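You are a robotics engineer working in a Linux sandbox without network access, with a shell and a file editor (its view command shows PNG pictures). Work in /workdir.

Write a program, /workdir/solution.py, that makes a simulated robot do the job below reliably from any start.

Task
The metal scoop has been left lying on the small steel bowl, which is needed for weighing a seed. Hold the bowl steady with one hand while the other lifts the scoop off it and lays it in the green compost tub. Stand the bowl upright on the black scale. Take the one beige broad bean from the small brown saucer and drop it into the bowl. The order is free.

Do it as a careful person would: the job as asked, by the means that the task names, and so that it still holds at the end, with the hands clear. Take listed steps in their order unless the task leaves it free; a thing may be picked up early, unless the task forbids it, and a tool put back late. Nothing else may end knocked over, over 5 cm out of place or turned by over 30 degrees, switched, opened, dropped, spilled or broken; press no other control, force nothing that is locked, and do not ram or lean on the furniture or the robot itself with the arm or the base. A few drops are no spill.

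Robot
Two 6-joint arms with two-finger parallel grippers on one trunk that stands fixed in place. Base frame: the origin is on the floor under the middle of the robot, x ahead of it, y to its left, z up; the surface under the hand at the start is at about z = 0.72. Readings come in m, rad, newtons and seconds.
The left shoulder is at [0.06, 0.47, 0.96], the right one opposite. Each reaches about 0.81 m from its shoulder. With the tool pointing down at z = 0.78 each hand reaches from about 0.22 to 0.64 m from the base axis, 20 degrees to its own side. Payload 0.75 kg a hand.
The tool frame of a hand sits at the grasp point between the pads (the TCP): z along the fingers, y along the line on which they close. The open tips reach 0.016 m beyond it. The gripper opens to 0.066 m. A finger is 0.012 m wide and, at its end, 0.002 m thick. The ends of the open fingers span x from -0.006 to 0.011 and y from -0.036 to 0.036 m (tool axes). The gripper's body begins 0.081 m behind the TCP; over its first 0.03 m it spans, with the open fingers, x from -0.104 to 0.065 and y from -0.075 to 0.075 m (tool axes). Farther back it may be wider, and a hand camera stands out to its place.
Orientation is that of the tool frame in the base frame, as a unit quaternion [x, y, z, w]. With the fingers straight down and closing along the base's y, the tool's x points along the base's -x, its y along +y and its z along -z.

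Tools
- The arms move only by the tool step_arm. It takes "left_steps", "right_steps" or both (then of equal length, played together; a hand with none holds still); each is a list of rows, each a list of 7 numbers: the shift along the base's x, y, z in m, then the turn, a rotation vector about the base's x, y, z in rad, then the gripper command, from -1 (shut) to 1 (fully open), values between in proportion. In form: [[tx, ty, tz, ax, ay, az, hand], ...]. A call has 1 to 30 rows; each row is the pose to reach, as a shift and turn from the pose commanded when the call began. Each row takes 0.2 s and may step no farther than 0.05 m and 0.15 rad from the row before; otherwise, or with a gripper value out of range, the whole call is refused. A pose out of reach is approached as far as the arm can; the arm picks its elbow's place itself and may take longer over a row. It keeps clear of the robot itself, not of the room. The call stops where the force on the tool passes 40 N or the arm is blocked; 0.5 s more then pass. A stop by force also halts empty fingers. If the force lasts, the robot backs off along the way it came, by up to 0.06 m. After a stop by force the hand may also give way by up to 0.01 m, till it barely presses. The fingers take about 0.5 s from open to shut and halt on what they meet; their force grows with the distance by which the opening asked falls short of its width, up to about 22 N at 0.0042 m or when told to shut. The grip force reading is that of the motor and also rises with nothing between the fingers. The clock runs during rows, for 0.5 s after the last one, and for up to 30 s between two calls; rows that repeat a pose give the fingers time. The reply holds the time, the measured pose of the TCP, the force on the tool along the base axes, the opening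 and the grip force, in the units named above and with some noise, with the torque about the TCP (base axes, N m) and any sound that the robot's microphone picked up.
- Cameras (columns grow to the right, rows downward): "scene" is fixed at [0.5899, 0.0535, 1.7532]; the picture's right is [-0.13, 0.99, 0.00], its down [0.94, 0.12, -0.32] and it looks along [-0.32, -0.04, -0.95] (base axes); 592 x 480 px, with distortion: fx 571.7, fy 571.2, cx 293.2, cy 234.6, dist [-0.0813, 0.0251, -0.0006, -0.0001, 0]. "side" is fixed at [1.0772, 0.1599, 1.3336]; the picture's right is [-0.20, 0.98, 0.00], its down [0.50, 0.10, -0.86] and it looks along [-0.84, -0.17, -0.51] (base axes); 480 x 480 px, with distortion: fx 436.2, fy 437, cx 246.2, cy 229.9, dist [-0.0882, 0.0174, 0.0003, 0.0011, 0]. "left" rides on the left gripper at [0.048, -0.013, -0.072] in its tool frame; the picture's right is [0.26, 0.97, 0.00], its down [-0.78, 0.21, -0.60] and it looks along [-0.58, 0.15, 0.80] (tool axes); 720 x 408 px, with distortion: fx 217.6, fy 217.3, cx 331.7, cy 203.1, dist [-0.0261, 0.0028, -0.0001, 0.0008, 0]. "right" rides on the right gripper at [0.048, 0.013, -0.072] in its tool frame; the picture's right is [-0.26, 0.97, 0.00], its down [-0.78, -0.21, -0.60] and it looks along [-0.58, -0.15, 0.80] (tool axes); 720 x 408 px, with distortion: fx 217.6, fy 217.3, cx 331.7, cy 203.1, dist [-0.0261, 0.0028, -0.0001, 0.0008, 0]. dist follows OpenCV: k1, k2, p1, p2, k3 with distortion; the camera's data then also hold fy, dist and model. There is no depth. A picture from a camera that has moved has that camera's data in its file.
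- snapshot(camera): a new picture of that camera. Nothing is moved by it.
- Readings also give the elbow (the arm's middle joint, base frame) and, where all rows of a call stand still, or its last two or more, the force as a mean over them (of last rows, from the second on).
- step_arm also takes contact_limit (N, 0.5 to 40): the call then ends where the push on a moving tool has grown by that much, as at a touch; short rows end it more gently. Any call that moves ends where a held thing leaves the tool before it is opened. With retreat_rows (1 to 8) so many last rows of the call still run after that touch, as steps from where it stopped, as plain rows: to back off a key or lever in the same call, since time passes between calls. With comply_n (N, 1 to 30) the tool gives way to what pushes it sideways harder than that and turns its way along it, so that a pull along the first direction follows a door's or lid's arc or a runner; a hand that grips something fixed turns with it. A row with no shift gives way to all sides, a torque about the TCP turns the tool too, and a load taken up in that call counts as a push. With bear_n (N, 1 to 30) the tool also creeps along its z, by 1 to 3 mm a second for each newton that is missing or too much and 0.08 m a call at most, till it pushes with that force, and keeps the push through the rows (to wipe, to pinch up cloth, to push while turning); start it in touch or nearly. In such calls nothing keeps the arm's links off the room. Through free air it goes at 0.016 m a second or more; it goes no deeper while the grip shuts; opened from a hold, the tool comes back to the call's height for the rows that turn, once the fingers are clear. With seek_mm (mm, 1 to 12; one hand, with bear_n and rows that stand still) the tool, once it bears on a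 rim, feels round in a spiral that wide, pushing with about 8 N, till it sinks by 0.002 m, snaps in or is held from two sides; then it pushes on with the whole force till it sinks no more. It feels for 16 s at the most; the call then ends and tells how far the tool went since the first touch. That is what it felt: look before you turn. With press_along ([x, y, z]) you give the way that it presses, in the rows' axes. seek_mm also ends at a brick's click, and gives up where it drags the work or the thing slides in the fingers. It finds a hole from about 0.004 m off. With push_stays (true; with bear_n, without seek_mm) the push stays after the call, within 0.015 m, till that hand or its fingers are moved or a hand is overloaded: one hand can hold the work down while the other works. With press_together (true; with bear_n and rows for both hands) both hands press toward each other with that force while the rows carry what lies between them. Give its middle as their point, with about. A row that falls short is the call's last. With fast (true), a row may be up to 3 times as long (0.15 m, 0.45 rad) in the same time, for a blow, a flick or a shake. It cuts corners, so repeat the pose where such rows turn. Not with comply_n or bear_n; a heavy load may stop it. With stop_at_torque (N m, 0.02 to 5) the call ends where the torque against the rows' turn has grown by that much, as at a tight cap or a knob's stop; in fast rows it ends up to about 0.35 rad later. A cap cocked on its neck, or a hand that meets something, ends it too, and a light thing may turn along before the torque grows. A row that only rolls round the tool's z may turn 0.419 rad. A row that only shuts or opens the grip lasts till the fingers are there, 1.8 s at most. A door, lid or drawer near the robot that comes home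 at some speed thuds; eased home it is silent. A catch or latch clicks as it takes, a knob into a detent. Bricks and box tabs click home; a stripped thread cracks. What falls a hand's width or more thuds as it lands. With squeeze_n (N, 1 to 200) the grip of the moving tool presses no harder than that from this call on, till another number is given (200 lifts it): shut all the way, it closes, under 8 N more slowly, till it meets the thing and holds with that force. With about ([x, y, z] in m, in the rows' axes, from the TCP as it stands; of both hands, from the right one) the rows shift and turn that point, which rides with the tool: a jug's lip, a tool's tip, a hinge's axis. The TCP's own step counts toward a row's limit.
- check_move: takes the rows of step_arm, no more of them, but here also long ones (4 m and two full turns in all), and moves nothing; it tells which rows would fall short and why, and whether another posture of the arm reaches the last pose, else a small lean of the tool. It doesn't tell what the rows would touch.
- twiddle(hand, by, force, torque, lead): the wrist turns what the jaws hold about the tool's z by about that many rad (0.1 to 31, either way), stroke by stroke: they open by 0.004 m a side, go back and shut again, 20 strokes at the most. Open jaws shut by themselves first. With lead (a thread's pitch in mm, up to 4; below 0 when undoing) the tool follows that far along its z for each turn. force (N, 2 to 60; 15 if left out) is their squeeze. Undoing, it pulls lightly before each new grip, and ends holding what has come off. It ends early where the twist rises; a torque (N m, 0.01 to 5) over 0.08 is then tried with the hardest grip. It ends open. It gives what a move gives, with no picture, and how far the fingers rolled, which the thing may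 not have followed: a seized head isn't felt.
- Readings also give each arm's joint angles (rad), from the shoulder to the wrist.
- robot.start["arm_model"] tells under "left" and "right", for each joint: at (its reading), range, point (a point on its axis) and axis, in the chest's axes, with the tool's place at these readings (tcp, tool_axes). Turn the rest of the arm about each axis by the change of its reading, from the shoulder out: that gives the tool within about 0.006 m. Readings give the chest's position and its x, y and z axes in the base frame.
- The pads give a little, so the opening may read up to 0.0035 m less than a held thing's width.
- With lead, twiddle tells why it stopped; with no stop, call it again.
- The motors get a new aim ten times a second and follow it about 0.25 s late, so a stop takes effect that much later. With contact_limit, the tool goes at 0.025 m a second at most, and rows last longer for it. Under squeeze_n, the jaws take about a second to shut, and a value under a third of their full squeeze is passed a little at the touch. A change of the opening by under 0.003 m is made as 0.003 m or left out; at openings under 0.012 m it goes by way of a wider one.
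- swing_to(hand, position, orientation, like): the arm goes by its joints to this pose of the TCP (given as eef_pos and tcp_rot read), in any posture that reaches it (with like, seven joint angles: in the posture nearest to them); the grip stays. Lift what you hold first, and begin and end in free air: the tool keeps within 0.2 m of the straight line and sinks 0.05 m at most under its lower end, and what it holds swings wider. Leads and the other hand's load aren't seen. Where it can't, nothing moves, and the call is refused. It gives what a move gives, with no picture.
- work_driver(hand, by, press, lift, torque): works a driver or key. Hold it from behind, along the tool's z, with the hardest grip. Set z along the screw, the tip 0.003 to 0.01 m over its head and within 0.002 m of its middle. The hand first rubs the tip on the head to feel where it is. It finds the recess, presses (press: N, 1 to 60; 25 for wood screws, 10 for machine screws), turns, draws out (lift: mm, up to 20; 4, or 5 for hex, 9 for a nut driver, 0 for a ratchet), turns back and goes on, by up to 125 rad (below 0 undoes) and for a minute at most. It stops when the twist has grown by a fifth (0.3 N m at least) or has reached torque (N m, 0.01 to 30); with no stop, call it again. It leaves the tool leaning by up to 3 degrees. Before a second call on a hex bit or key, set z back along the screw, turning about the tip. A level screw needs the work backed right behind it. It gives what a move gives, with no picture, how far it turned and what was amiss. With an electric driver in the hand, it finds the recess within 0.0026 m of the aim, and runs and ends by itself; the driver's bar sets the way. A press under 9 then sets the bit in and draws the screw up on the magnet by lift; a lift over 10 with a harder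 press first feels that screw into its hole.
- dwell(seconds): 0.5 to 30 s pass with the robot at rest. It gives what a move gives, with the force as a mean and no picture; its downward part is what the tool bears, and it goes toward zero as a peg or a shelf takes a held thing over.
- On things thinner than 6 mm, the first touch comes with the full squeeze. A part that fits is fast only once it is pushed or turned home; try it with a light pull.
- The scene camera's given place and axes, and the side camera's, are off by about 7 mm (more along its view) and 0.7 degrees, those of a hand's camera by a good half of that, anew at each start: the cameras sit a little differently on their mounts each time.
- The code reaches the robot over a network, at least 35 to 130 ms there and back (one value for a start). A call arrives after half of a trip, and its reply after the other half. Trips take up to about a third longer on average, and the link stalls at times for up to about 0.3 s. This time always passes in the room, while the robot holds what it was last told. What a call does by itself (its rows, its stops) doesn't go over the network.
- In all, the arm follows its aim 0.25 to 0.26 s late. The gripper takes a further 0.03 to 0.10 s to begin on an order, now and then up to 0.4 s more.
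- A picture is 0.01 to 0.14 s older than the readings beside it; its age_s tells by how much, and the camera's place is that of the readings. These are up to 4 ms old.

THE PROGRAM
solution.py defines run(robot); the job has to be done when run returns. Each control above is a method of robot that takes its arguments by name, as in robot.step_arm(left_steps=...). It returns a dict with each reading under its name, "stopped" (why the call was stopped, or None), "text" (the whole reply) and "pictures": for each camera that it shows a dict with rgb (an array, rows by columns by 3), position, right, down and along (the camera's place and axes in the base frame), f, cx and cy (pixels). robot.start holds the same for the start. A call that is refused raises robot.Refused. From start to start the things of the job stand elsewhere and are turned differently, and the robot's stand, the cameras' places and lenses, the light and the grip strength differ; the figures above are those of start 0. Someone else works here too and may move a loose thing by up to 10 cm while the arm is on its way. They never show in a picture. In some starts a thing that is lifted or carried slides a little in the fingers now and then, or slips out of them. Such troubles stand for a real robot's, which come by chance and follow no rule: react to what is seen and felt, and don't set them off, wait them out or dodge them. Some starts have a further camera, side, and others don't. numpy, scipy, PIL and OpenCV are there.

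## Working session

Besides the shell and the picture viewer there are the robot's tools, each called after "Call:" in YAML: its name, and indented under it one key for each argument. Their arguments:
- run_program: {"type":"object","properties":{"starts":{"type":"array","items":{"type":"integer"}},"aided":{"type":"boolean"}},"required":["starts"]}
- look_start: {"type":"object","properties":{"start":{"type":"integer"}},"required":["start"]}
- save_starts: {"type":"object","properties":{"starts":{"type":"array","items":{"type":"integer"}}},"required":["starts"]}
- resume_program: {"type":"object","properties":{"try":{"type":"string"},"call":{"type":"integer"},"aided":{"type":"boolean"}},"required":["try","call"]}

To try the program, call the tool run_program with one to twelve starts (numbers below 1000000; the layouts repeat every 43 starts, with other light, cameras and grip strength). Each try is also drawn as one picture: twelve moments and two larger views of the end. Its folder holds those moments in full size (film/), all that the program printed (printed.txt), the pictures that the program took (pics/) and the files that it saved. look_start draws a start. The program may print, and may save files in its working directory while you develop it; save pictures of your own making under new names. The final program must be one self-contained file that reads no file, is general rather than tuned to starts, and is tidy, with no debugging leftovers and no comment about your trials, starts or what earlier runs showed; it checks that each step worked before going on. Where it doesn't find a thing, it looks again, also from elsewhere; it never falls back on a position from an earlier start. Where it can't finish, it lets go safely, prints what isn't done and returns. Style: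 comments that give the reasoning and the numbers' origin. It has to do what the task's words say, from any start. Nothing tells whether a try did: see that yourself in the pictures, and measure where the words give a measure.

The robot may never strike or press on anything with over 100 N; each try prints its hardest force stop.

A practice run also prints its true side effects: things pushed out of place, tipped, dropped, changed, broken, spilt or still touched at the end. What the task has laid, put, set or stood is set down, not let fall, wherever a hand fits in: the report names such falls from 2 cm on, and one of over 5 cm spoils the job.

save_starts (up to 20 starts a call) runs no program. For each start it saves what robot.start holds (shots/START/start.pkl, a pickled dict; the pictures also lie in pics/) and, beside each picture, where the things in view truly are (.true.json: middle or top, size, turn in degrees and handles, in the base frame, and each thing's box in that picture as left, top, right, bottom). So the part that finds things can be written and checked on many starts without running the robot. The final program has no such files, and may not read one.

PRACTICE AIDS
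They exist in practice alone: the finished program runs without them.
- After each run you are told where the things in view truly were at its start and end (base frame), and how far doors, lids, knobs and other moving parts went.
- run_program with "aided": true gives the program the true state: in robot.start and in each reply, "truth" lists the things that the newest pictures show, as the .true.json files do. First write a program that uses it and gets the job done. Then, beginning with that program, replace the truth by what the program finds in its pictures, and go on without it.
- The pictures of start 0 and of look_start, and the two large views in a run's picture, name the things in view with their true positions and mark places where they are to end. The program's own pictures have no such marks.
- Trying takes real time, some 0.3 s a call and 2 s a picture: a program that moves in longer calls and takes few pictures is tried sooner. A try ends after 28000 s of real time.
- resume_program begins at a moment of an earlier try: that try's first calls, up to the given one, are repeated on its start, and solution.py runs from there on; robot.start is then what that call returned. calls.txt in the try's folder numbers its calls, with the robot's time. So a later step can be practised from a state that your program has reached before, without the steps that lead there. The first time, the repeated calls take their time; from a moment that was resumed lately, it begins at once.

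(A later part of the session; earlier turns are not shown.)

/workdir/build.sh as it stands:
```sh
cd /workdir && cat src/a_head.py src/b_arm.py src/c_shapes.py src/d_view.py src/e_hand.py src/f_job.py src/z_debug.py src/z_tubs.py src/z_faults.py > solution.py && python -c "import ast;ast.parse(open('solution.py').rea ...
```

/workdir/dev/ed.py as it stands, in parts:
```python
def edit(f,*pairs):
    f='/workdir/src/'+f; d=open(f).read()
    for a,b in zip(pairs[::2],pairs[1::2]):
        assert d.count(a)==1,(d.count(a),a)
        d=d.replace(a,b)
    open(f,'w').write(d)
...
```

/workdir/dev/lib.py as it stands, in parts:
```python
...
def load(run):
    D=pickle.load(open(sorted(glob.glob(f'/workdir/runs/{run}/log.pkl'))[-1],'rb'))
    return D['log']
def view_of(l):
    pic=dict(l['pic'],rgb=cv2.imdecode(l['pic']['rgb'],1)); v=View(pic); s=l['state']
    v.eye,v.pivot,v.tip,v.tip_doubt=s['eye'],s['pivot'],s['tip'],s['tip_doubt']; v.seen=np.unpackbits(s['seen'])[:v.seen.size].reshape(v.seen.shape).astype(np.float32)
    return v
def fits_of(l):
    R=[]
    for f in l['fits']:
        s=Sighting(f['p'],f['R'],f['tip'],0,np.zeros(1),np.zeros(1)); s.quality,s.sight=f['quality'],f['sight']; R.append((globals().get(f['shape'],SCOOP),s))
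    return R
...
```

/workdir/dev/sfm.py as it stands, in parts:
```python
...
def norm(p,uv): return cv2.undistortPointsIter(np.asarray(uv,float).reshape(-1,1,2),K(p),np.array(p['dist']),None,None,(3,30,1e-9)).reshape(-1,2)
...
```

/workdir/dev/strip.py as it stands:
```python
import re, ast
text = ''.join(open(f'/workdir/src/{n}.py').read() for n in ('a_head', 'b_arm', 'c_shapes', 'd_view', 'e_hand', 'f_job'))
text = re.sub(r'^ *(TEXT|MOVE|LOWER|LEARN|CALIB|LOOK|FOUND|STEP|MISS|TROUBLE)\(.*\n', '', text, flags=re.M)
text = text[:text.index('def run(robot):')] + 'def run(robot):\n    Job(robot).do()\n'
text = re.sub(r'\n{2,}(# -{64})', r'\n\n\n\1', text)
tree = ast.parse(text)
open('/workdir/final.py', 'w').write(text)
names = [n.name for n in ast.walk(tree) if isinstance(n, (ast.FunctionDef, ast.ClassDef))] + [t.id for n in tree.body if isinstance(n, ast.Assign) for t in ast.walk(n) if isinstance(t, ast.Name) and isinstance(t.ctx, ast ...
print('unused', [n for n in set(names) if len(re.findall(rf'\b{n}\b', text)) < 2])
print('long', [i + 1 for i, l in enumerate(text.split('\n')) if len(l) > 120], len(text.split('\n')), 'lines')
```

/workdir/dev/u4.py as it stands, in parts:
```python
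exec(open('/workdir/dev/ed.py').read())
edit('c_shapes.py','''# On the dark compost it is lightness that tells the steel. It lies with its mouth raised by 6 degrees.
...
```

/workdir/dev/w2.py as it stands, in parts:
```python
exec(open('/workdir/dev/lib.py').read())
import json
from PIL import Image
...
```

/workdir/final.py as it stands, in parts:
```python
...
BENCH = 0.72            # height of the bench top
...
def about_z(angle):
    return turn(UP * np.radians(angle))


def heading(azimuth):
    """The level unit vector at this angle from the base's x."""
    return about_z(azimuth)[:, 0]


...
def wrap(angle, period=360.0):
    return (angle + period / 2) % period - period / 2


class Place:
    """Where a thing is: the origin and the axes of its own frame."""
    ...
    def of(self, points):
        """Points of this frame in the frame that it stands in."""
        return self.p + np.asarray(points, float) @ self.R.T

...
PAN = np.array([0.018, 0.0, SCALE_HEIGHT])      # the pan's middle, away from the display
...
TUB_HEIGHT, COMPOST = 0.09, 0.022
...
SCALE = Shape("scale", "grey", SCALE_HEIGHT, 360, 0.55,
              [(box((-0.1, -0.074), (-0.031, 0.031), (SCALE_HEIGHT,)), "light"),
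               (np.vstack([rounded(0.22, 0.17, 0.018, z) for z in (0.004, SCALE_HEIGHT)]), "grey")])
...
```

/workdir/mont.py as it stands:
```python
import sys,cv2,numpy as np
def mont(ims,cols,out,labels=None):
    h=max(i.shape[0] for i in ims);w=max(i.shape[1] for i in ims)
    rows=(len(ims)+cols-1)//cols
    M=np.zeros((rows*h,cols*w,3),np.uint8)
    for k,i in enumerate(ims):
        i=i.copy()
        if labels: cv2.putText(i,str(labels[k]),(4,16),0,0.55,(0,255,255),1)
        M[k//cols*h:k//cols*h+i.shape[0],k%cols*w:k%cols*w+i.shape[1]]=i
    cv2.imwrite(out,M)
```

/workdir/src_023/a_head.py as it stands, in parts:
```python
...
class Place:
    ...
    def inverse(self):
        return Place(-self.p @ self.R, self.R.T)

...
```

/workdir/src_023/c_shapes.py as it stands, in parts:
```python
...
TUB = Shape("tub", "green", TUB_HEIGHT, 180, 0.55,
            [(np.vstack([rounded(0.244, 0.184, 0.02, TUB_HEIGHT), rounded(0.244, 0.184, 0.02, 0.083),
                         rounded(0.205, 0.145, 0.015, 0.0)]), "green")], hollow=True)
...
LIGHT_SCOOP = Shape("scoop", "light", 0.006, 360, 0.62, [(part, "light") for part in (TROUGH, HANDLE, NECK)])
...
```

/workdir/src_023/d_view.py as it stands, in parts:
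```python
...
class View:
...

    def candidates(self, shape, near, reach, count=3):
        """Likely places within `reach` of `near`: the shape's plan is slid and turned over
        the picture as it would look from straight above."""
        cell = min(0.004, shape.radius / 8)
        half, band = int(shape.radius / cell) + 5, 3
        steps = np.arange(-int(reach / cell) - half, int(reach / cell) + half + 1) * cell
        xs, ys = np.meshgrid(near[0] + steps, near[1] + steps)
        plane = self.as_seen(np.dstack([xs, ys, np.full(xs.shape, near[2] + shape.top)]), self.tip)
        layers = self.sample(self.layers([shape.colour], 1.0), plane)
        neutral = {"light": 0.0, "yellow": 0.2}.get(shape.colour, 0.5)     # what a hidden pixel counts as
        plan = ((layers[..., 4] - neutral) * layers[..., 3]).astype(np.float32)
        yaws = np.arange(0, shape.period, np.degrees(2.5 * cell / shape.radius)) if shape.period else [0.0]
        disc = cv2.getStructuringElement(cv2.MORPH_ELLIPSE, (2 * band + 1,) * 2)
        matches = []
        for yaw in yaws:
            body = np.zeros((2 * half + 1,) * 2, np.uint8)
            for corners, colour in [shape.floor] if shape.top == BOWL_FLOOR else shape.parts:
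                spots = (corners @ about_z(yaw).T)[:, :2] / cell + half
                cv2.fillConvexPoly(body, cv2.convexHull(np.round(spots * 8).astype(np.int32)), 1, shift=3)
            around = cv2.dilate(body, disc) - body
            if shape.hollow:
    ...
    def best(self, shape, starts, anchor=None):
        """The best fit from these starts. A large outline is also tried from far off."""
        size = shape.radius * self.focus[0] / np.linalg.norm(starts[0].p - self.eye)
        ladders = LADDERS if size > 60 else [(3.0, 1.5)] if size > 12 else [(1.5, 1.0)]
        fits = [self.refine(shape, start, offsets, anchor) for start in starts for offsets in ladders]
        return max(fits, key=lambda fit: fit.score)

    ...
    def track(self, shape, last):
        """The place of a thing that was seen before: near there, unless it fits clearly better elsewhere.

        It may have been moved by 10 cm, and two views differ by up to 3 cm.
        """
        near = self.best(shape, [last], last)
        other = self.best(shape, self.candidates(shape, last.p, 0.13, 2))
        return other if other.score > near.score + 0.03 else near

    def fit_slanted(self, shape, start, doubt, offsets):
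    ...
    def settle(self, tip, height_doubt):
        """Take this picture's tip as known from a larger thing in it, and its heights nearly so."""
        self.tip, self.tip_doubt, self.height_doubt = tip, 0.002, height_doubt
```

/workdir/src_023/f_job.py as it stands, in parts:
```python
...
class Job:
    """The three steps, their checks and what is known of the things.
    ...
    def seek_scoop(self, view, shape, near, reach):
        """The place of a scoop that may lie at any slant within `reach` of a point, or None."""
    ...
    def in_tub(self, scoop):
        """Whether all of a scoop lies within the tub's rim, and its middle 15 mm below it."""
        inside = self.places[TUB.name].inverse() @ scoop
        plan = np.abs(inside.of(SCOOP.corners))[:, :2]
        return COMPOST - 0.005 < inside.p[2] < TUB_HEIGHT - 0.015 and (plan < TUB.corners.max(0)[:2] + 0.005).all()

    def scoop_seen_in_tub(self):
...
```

View /tmp/v.png

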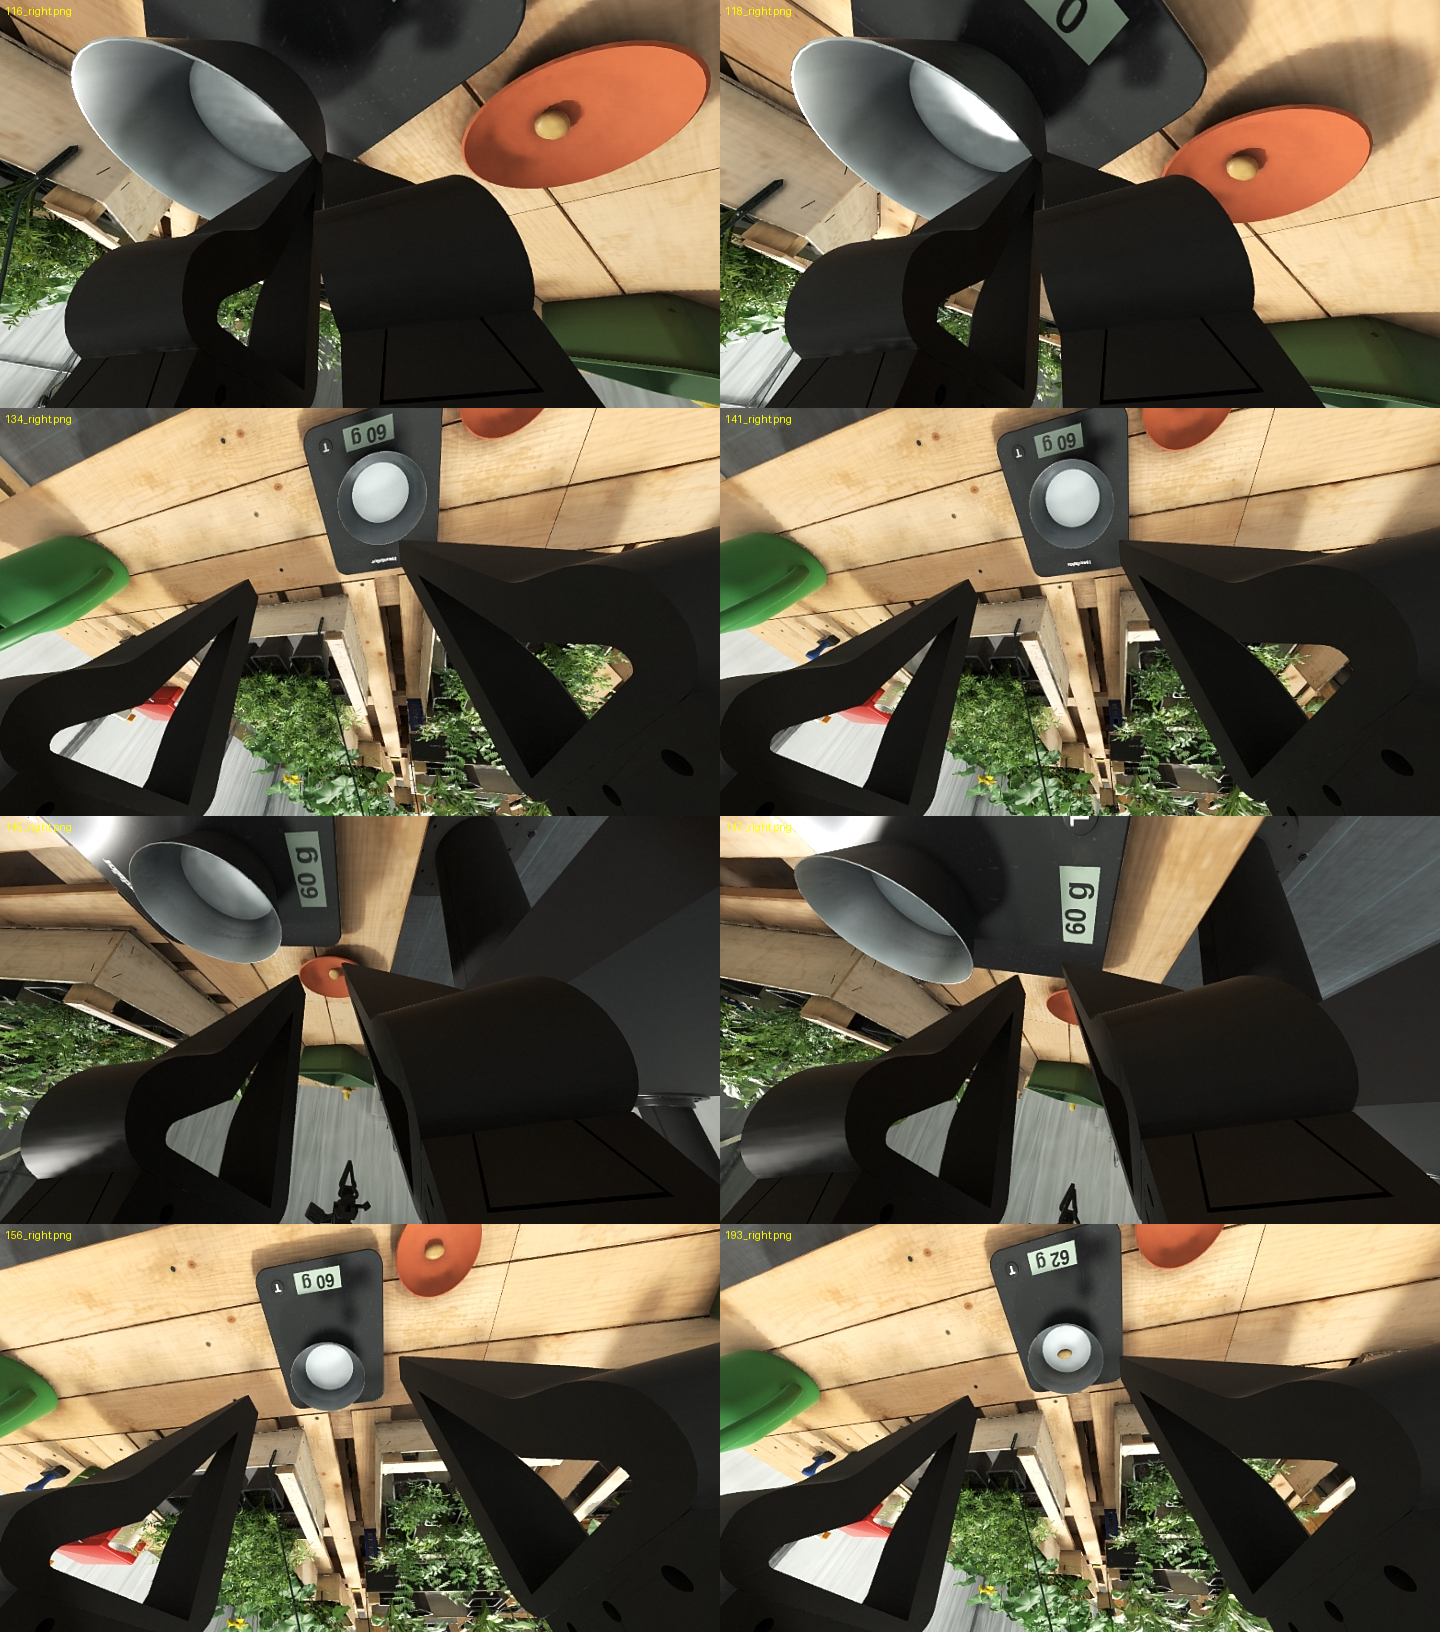

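```bash
cd /workdir && sed -i 's/^import json$/import json\nFOUND=lambda *a:None/' dev/w2.py && python dev/w2.py
```

```text
tub [363.1 257.1 722.3] 94.29792324367287 0.76925343 [-2.5  1.5]
scoop [ 3.   6.4 15.4] -36.7309194908499 0.77969426 1.0 [-23.1 -17.3] False [12.6 14.4 70.7]
tub [363.3 258.3 721.9] 94.3130827357653 0.7637221 [-2.9  1.7]
scoop [ 2.9  5.9 14.8] -36.37871040669697 0.7745968 1.0 [-23.1 -17.2] False [13.  13.1 71.4]
```

View /tmp/v.png

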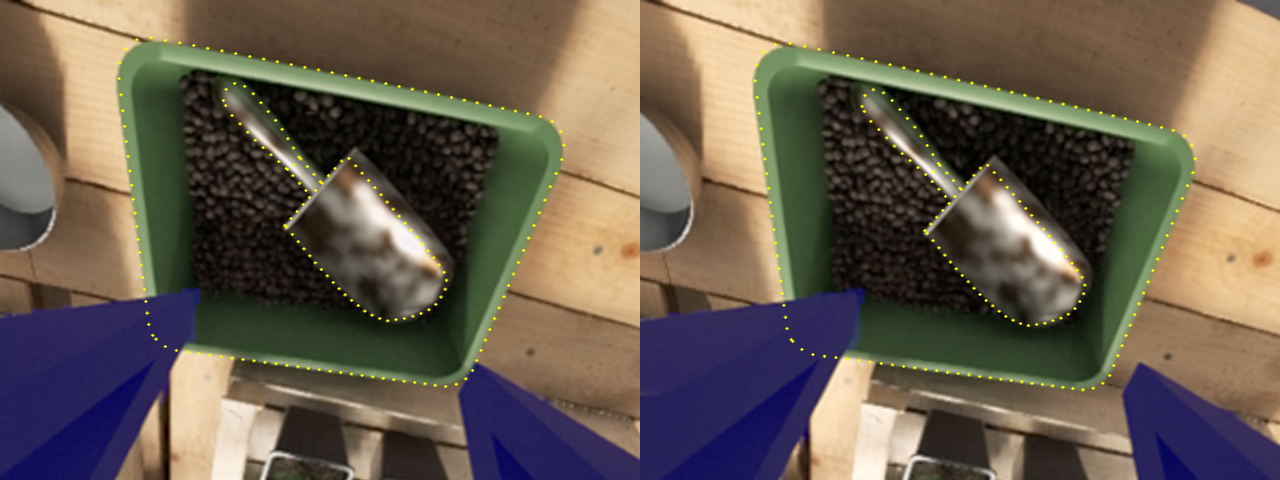

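```bash
cd /workdir && cp -r src src_026 && cp final.py final_026.py && python - <<'E'
exec(open('dev/ed.py').read())
edit('d_view.py',
'''    def candidates(self, shape, near, reach, count=3):
        """Likely places within `reach` of `near`: the shape's plan is slid and turned over
        the picture as it would look from straight above."""''',
'''    def candidates(self, shape, near, reach, count=3, yaws=None):
        """Likely places within `reach` of `near`, at these turns or any: the shape's plan is
        slid and turned over the picture as it would look from straight above."""''',
'''        yaws = np.arange(0, shape.period, np.degrees(2.5 * cell / shape.radius)) if shape.period else [0.0]
''',
'''        if yaws is None:
            yaws = np.arange(0, shape.period or 1, np.degrees(2.5 * cell / shape.radius))
''',
'''        It may have been moved by 10 cm, and two views differ by up to 3 cm.
        """
        near = self.best(shape, [last], last)
        other = self.best(shape, self.candidates(shape, last.p, 0.13, 2))
        return other if other.score > near.score + 0.03 else near
''',
'''        It may have been moved by 10 cm, and two views differ by some 3 cm. Its old turn is
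        tried before any other, since a lone corner in sight fits a turned thing nearly as well.
        """
        found = self.best(shape, [last], last)
        for yaws in ([last.yaw], None) if shape.period else (None,):
            other = self.best(shape, self.candidates(shape, last.p, 0.13, 2, yaws))
            if other.score > found.score + 0.03:
                found = other
        return found
''')
edit('f_job.py',
'''        """Whether all of a scoop lies within the tub's rim, and its middle 15 mm below it."""
''',
'''        """Whether all of a scoop lies within the tub's rim, and its middle 15 mm below it.

        Where its wall mirrors the compost it looks smaller, and so up to 3 cm lower than it is.
        """
''',
'''return COMPOST - 0.005 < inside.p[2] <''','''return 0 < inside.p[2] <''')
E
cat > dev/w3.py <<'E'
exec(open('/workdir/dev/lib.py').read())
from multiprocessing import Pool
FOUND=lambda *a:None
runs=[os.path.basename(os.path.dirname(p)) for p in sorted(glob.glob('/workdir/runs/0[123]*/log.pkl')) if int(os.path.basename(os.path.dirname(p))[:3])>=19]
def job(run):
    # the scale with the bowl in hand, with the last place put off by up to 10 cm
    L=load(run); last=None; out=[]; rng=np.random.default_rng(len(L)); n=0
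    for i,l in enumerate(L):
        for sh,f in fits_of(l):
            if sh is not SCALE or l['cam']!='right': continue
            if last is not None and l['read']['right_finger_gap']<0.006 and n<2:
                v=view_of(l); n+=1
                ref=f if abs(wrap(f.yaw))<30 else Place([.4156,-.3146,.72],about_z(-5))
                for d in (0,.045,.07):
                    hint=Place([*last.p[:2],BENCH],last.R) if d==0 else Place([*(ref.p+heading(rng.uniform(0,360))*d)[:2],BENCH],last.R)
                    near=v.best(SCALE,[hint],hint); same=v.best(SCALE,v.candidates(SCALE,hint.p,0.13,2,[hint.yaw])); other=v.best(SCALE,v.candidates(SCALE,hint.p,0.13,2))
                    old=other if other.score>near.score+.03 else near
                    new=same if same.score>near.score+.03 else near
                    new=other if other.score>new.score+.03 else new
                    e=lambda x:(round(np.linalg.norm((x.of(PAN)-ref.of(PAN))[:2])*1000),round(wrap(x.yaw-ref.yaw)),round(float(x.quality),2))
                    out.append((run,i,n,d,e(old),e(new)))
            if f.quality>SCALE.sure and abs(wrap(f.yaw))<30: last=f
    return out
R=[]
with Pool(2) as P:
    for o in P.imap(job,runs):
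        R+=o
        for s in o:
            if s[4][0]>12 or s[5][0]>12: print(*s,flush=True)
for n in (1,2):
  for d in (0,.045,.07):
    r=[s for s in R if s[3]==d and s[2]==n]; print('look',n,'off',d,len(r),'wrong and trusted: old',sum(s[4][0]>15 and s[4][2]>.55 for s in r),'new',sum(s[5][0]>15 and s[5][2]>.55 for s in r),'| not found: old',sum(s[4][2]<=.55 for s in r),'new',sum(s[5][2]<=.55 for s in r))
E
OMP_NUM_THREADS=1 OPENBLAS_NUM_THREADS=1 timeout 570 python dev/w3.py
```

```text
019_start10 56 2 0.045 (43, 0, 0.84) (43, 0, 0.84)
019_start10 56 2 0.07 (32, 180, 0.83) (4, 0, 0.84)
019_start12 35 1 0.045 (93, 179, 0.66) (1, 0, 0.81)
019_start12 35 1 0.07 (41, 179, 0.8) (1, 0, 0.81)
019_start12 37 2 0.045 (50, 90, 0.73) (1, 0, 0.81)
019_start12 37 2 0.07 (47, 90, 0.73) (4, 0, 0.8)
019_start5 39 2 0.045 (37, 179, 0.78) (1, 0, 0.76)
019_start5 39 2 0.07 (38, 179, 0.78) (1, 0, 0.76)
019_start9 38 2 0.045 (35, 180, 0.83) (1, 0, 0.84)
019_start9 38 2 0.07 (33, -180, 0.83) (1, 0, 0.84)
020_start9 37 2 0.045 (36, -180, 0.82) (1, 0, 0.82)
020_start9 37 2 0.07 (37, 180, 0.81) (1, 0, 0.82)
021_start46 38 2 0.045 (37, 180, 0.81) (0, 0, 0.82)
021_start53 39 2 0.07 (106, 89, 0.53) (0, 0, 0.83)
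022_start100 22 2 0.045 (36, -180, 0.84) (0, 0, 0.84)
022_start100 22 2 0.07 (36, -180, 0.84) (0, 0, 0.83)
022_start106 26 2 0.07 (25, -179, 0.79) (16, 0, 0.81)
022_start109 24 2 0.045 (39, 180, 0.84) (0, 0, 0.84)
022_start109 24 2 0.07 (38, 180, 0.84) (0, 0, 0.84)
022_start110 25 2 0.07 (53, 90, 0.71) (3, 0, 0.81)
022_start113 20 1 0.045 (41, 179, 0.79) (3, 1, 0.81)
022_start113 20 1 0.07 (30, -1, 0.71) (4, 1, 0.82)
022_start113 22 2 0.045 (4, 0, 0.82) (79, 0, 0.82)
022_start113 22 2 0.07 (32, -180, 0.8) (3, 0, 0.82)
022_start86 23 2 0.045 (35, -180, 0.82) (2, -1, 0.82)
022_start87 24 1 0.045 (46, -1, 0.76) (1, 0, 0.83)
022_start87 24 1 0.07 (110, 170, 0.38) (1, 0, 0.83)
022_start92 20 1 0.045 (80, -15, 0.35) (1, 0, 0.82)
022_start92 20 1 0.07 (42, 178, 0.82) (2, 0, 0.82)
022_start92 22 2 0.045 (31, 90, 0.73) (19, 0, 0.81)
022_start92 22 2 0.07 (67, 90, 0.73) (19, 0, 0.81)
022_start97 20 1 0.07 (60, -11, 0.41) (0, 0, 0.81)
022_start97 22 2 0.045 (36, -180, 0.82) (1, 0, 0.82)
022_start97 22 2 0.07 (35, -179, 0.82) (1, 0, 0.82)
022_start98 22 2 0.045 (76, 90, 0.76) (1, 0, 0.83)
022_start98 22 2 0.07 (81, 90, 0.73) (2, 0, 0.83)
022_start99 23 2 0.07 (24, 0, 0.74) (0, 0, 0.75)
023_start132 22 1 0.07 (63, -1, 0.69) (0, 0, 0.79)
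023_start132 24 2 0.045 (36, 180, 0.8) (0, 0, 0.8)
023_start132 24 2 0.07 (36, 180, 0.8) (1, 0, 0.79)
023_start134 22 2 0.045 (35, -179, 0.86) (0, 0, 0.84)
023_start134 22 2 0.07 (34, -179, 0.85) (0, 0, 0.84)
023_start136 21 1 0.045 (41, 91, 0.54) (1, 0, 0.79)
023_start136 21 1 0.07 (56, 126, 0.25) (1, 0, 0.8)
023_start136 23 2 0.045 (33, -180, 0.78) (1, 0, 0.79)
023_start136 23 2 0.07 (34, 180, 0.78) (1, 0, 0.79)
023_start137 22 2 0.045 (42, 90, 0.75) (13, 0, 0.81)
023_start138 24 2 0.07 (38, -180, 0.82) (0, 0, 0.82)
023_start88 22 2 0.045 (25, 91, 0.73) (12, 1, 0.83)
023_start88 22 2 0.07 (17, 0, 0.8) (12, 1, 0.82)
023_start98 20 1 0.045 (23, 0, 0.77) (1, 0, 0.81)
023_start98 20 1 0.07 (39, 179, 0.83) (1, 0, 0.82)
023_start98 22 2 0.045 (85, 90, 0.69) (1, 1, 0.82)
023_start98 22 2 0.07 (83, 89, 0.69) (2, 1, 0.82)
030_start2003 38 1 0 (47, 88, 0.76) (2, -2, 0.83)
030_start2003 38 1 0.045 (47, 88, 0.76) (2, -2, 0.83)
030_start2003 38 1 0.07 (40, 177, 0.83) (2, -2, 0.83)
look 1 off 0 29 wrong and trusted: old 1 new 0 | not found: old 0 new 0
look 1 off 0.045 29 wrong and trusted: old 5 new 0 | not found: old 2 new 0
look 1 off 0.07 29 wrong and trusted: old 6 new 0 | not found: old 3 new 0
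look 2 off 0 29 wrong and trusted: old 0 new 0 | not found: old 0 new 0
look 2 off 0.045 29 wrong and trusted: old 18 new 3 | not found: old 0 new 0
look 2 off 0.07 29 wrong and trusted: old 20 new 2 | not found: old 1 new 0
```

```bash
cd /workdir && cat > dev/w4.py <<'E'
exec(open('/workdir/dev/lib.py').read())
from multiprocessing import Pool
FOUND=lambda *a:None
runs=[os.path.basename(os.path.dirname(p)) for p in sorted(glob.glob('/workdir/runs/0[123]*/log.pkl')) if int(os.path.basename(os.path.dirname(p))[:3])>=15]
def job(run):
    # the first look at the tub, still empty
    for l in load(run):
        for sh,f in fits_of(l):
            if sh is TUB and l['cam']=='left' and f.quality>TUB.sure:
                v=view_of(l); J=Job.__new__(Job); J.places={'tub':f}; v.settle(f.tip,.006)
                LIGHT_SCOOP.sure=0; s=J.seek_scoop(v,LIGHT_SCOOP,f.p,.08)
                return (run,round(float(s.quality),2),round((f.inverse()@s).p[2]*1000),bool(J.in_tub(s))) if s else (run,0,0,False)
with Pool(2) as P: R=[r for r in P.map(job,runs) if r]
print(len(R)); print(*sorted(R,key=lambda r:-r[1])[:10],sep='\n')
E
OMP_NUM_THREADS=1 OPENBLAS_NUM_THREADS=1 timeout 570 python dev/w4.py; python dev/w2.py
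```

```text
54
('022_start109', 0.66, 33, False)
('022_start98', 0.66, 108, False)
('023_start98', 0.65, 112, False)
('017_start12', 0.59, 108, False)
('016_start28', 0.58, 81, False)
('019_start12', 0.58, 111, False)
('023_start136', 0.58, 109, False)
('017_start7', 0.57, 86, False)
('022_start92', 0.57, 38, False)
('021_start53', 0.56, 31, False)
tub [363.1 257.1 722.3] 94.29792324367287 0.76925343 [-2.5  1.5]
scoop [ 3.   6.4 15.4] -36.7309194908499 0.77969426 1.0 [-23.1 -17.3] True [12.6 14.4 70.7]
tub [363.3 258.3 721.9] 94.3130827357653 0.7637221 [-2.9  1.7]
scoop [ 2.9  5.9 14.8] -36.37871040669697 0.7745968 1.0 [-23.1 -17.2] True [13.  13.1 71.4]
```

```bash
cd /workdir && python dev/strip.py && cp final.py solution.py && md5sum solution.py && diff final_026.py solution.py
```

```text
unused ['__matmul__']
long [] 1566 lines
355aa4a612b28d66b849f2f99d05d470  solution.py
632,634c632,634
<     def candidates(self, shape, near, reach, count=3):
<         """Likely places within `reach` of `near`: the shape's plan is slid and turned over
<         the picture as it would look from straight above."""
---
>     def candidates(self, shape, near, reach, count=3, yaws=None):
>         """Likely places within `reach` of `near`, at these turns or any: the shape's plan is
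>         slid and turned over the picture as it would look from straight above."""
643c643,644
<         yaws = np.arange(0, shape.period, np.degrees(2.5 * cell / shape.radius)) if shape.period else [0.0]
---
>         if yaws is None:
>             yaws = np.arange(0, shape.period or 1, np.degrees(2.5 * cell / shape.radius))
685c686,687
<         It may have been moved by 10 cm, and two views differ by up to 3 cm.
---
>         It may have been moved by 10 cm, and two views differ by some 3 cm. Its old turn is
>         tried before any other, since a lone corner in sight fits a turned thing nearly as well.
687,689c689,694
<         near = self.best(shape, [last], last)
<         other = self.best(shape, self.candidates(shape, last.p, 0.13, 2))
<         return other if other.score > near.score + 0.03 else near
---
>         found = self.best(shape, [last], last)
>         for yaws in ([last.yaw], None) if shape.period else (None,):
>             other = self.best(shape, self.candidates(shape, last.p, 0.13, 2, yaws))
>             if other.score > found.score + 0.03:
>                 found = other
>         return found
1263c1268,1271
<         """Whether all of a scoop lies within the tub's rim, and its middle 15 mm below it."""
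---
>         """Whether all of a scoop lies within the tub's rim, and its middle 15 mm below it.
> 
>         Where its wall mirrors the compost it looks smaller, and so up to 3 cm lower than it is.
>         """
1266c1274
<         return COMPOST - 0.005 < inside.p[2] < TUB_HEIGHT - 0.015 and (plan < TUB.corners.max(0)[:2] + 0.005).all()
---
>         return 0 < inside.p[2] < TUB_HEIGHT - 0.015 and (plan < TUB.corners.max(0)[:2] + 0.005).all()
```

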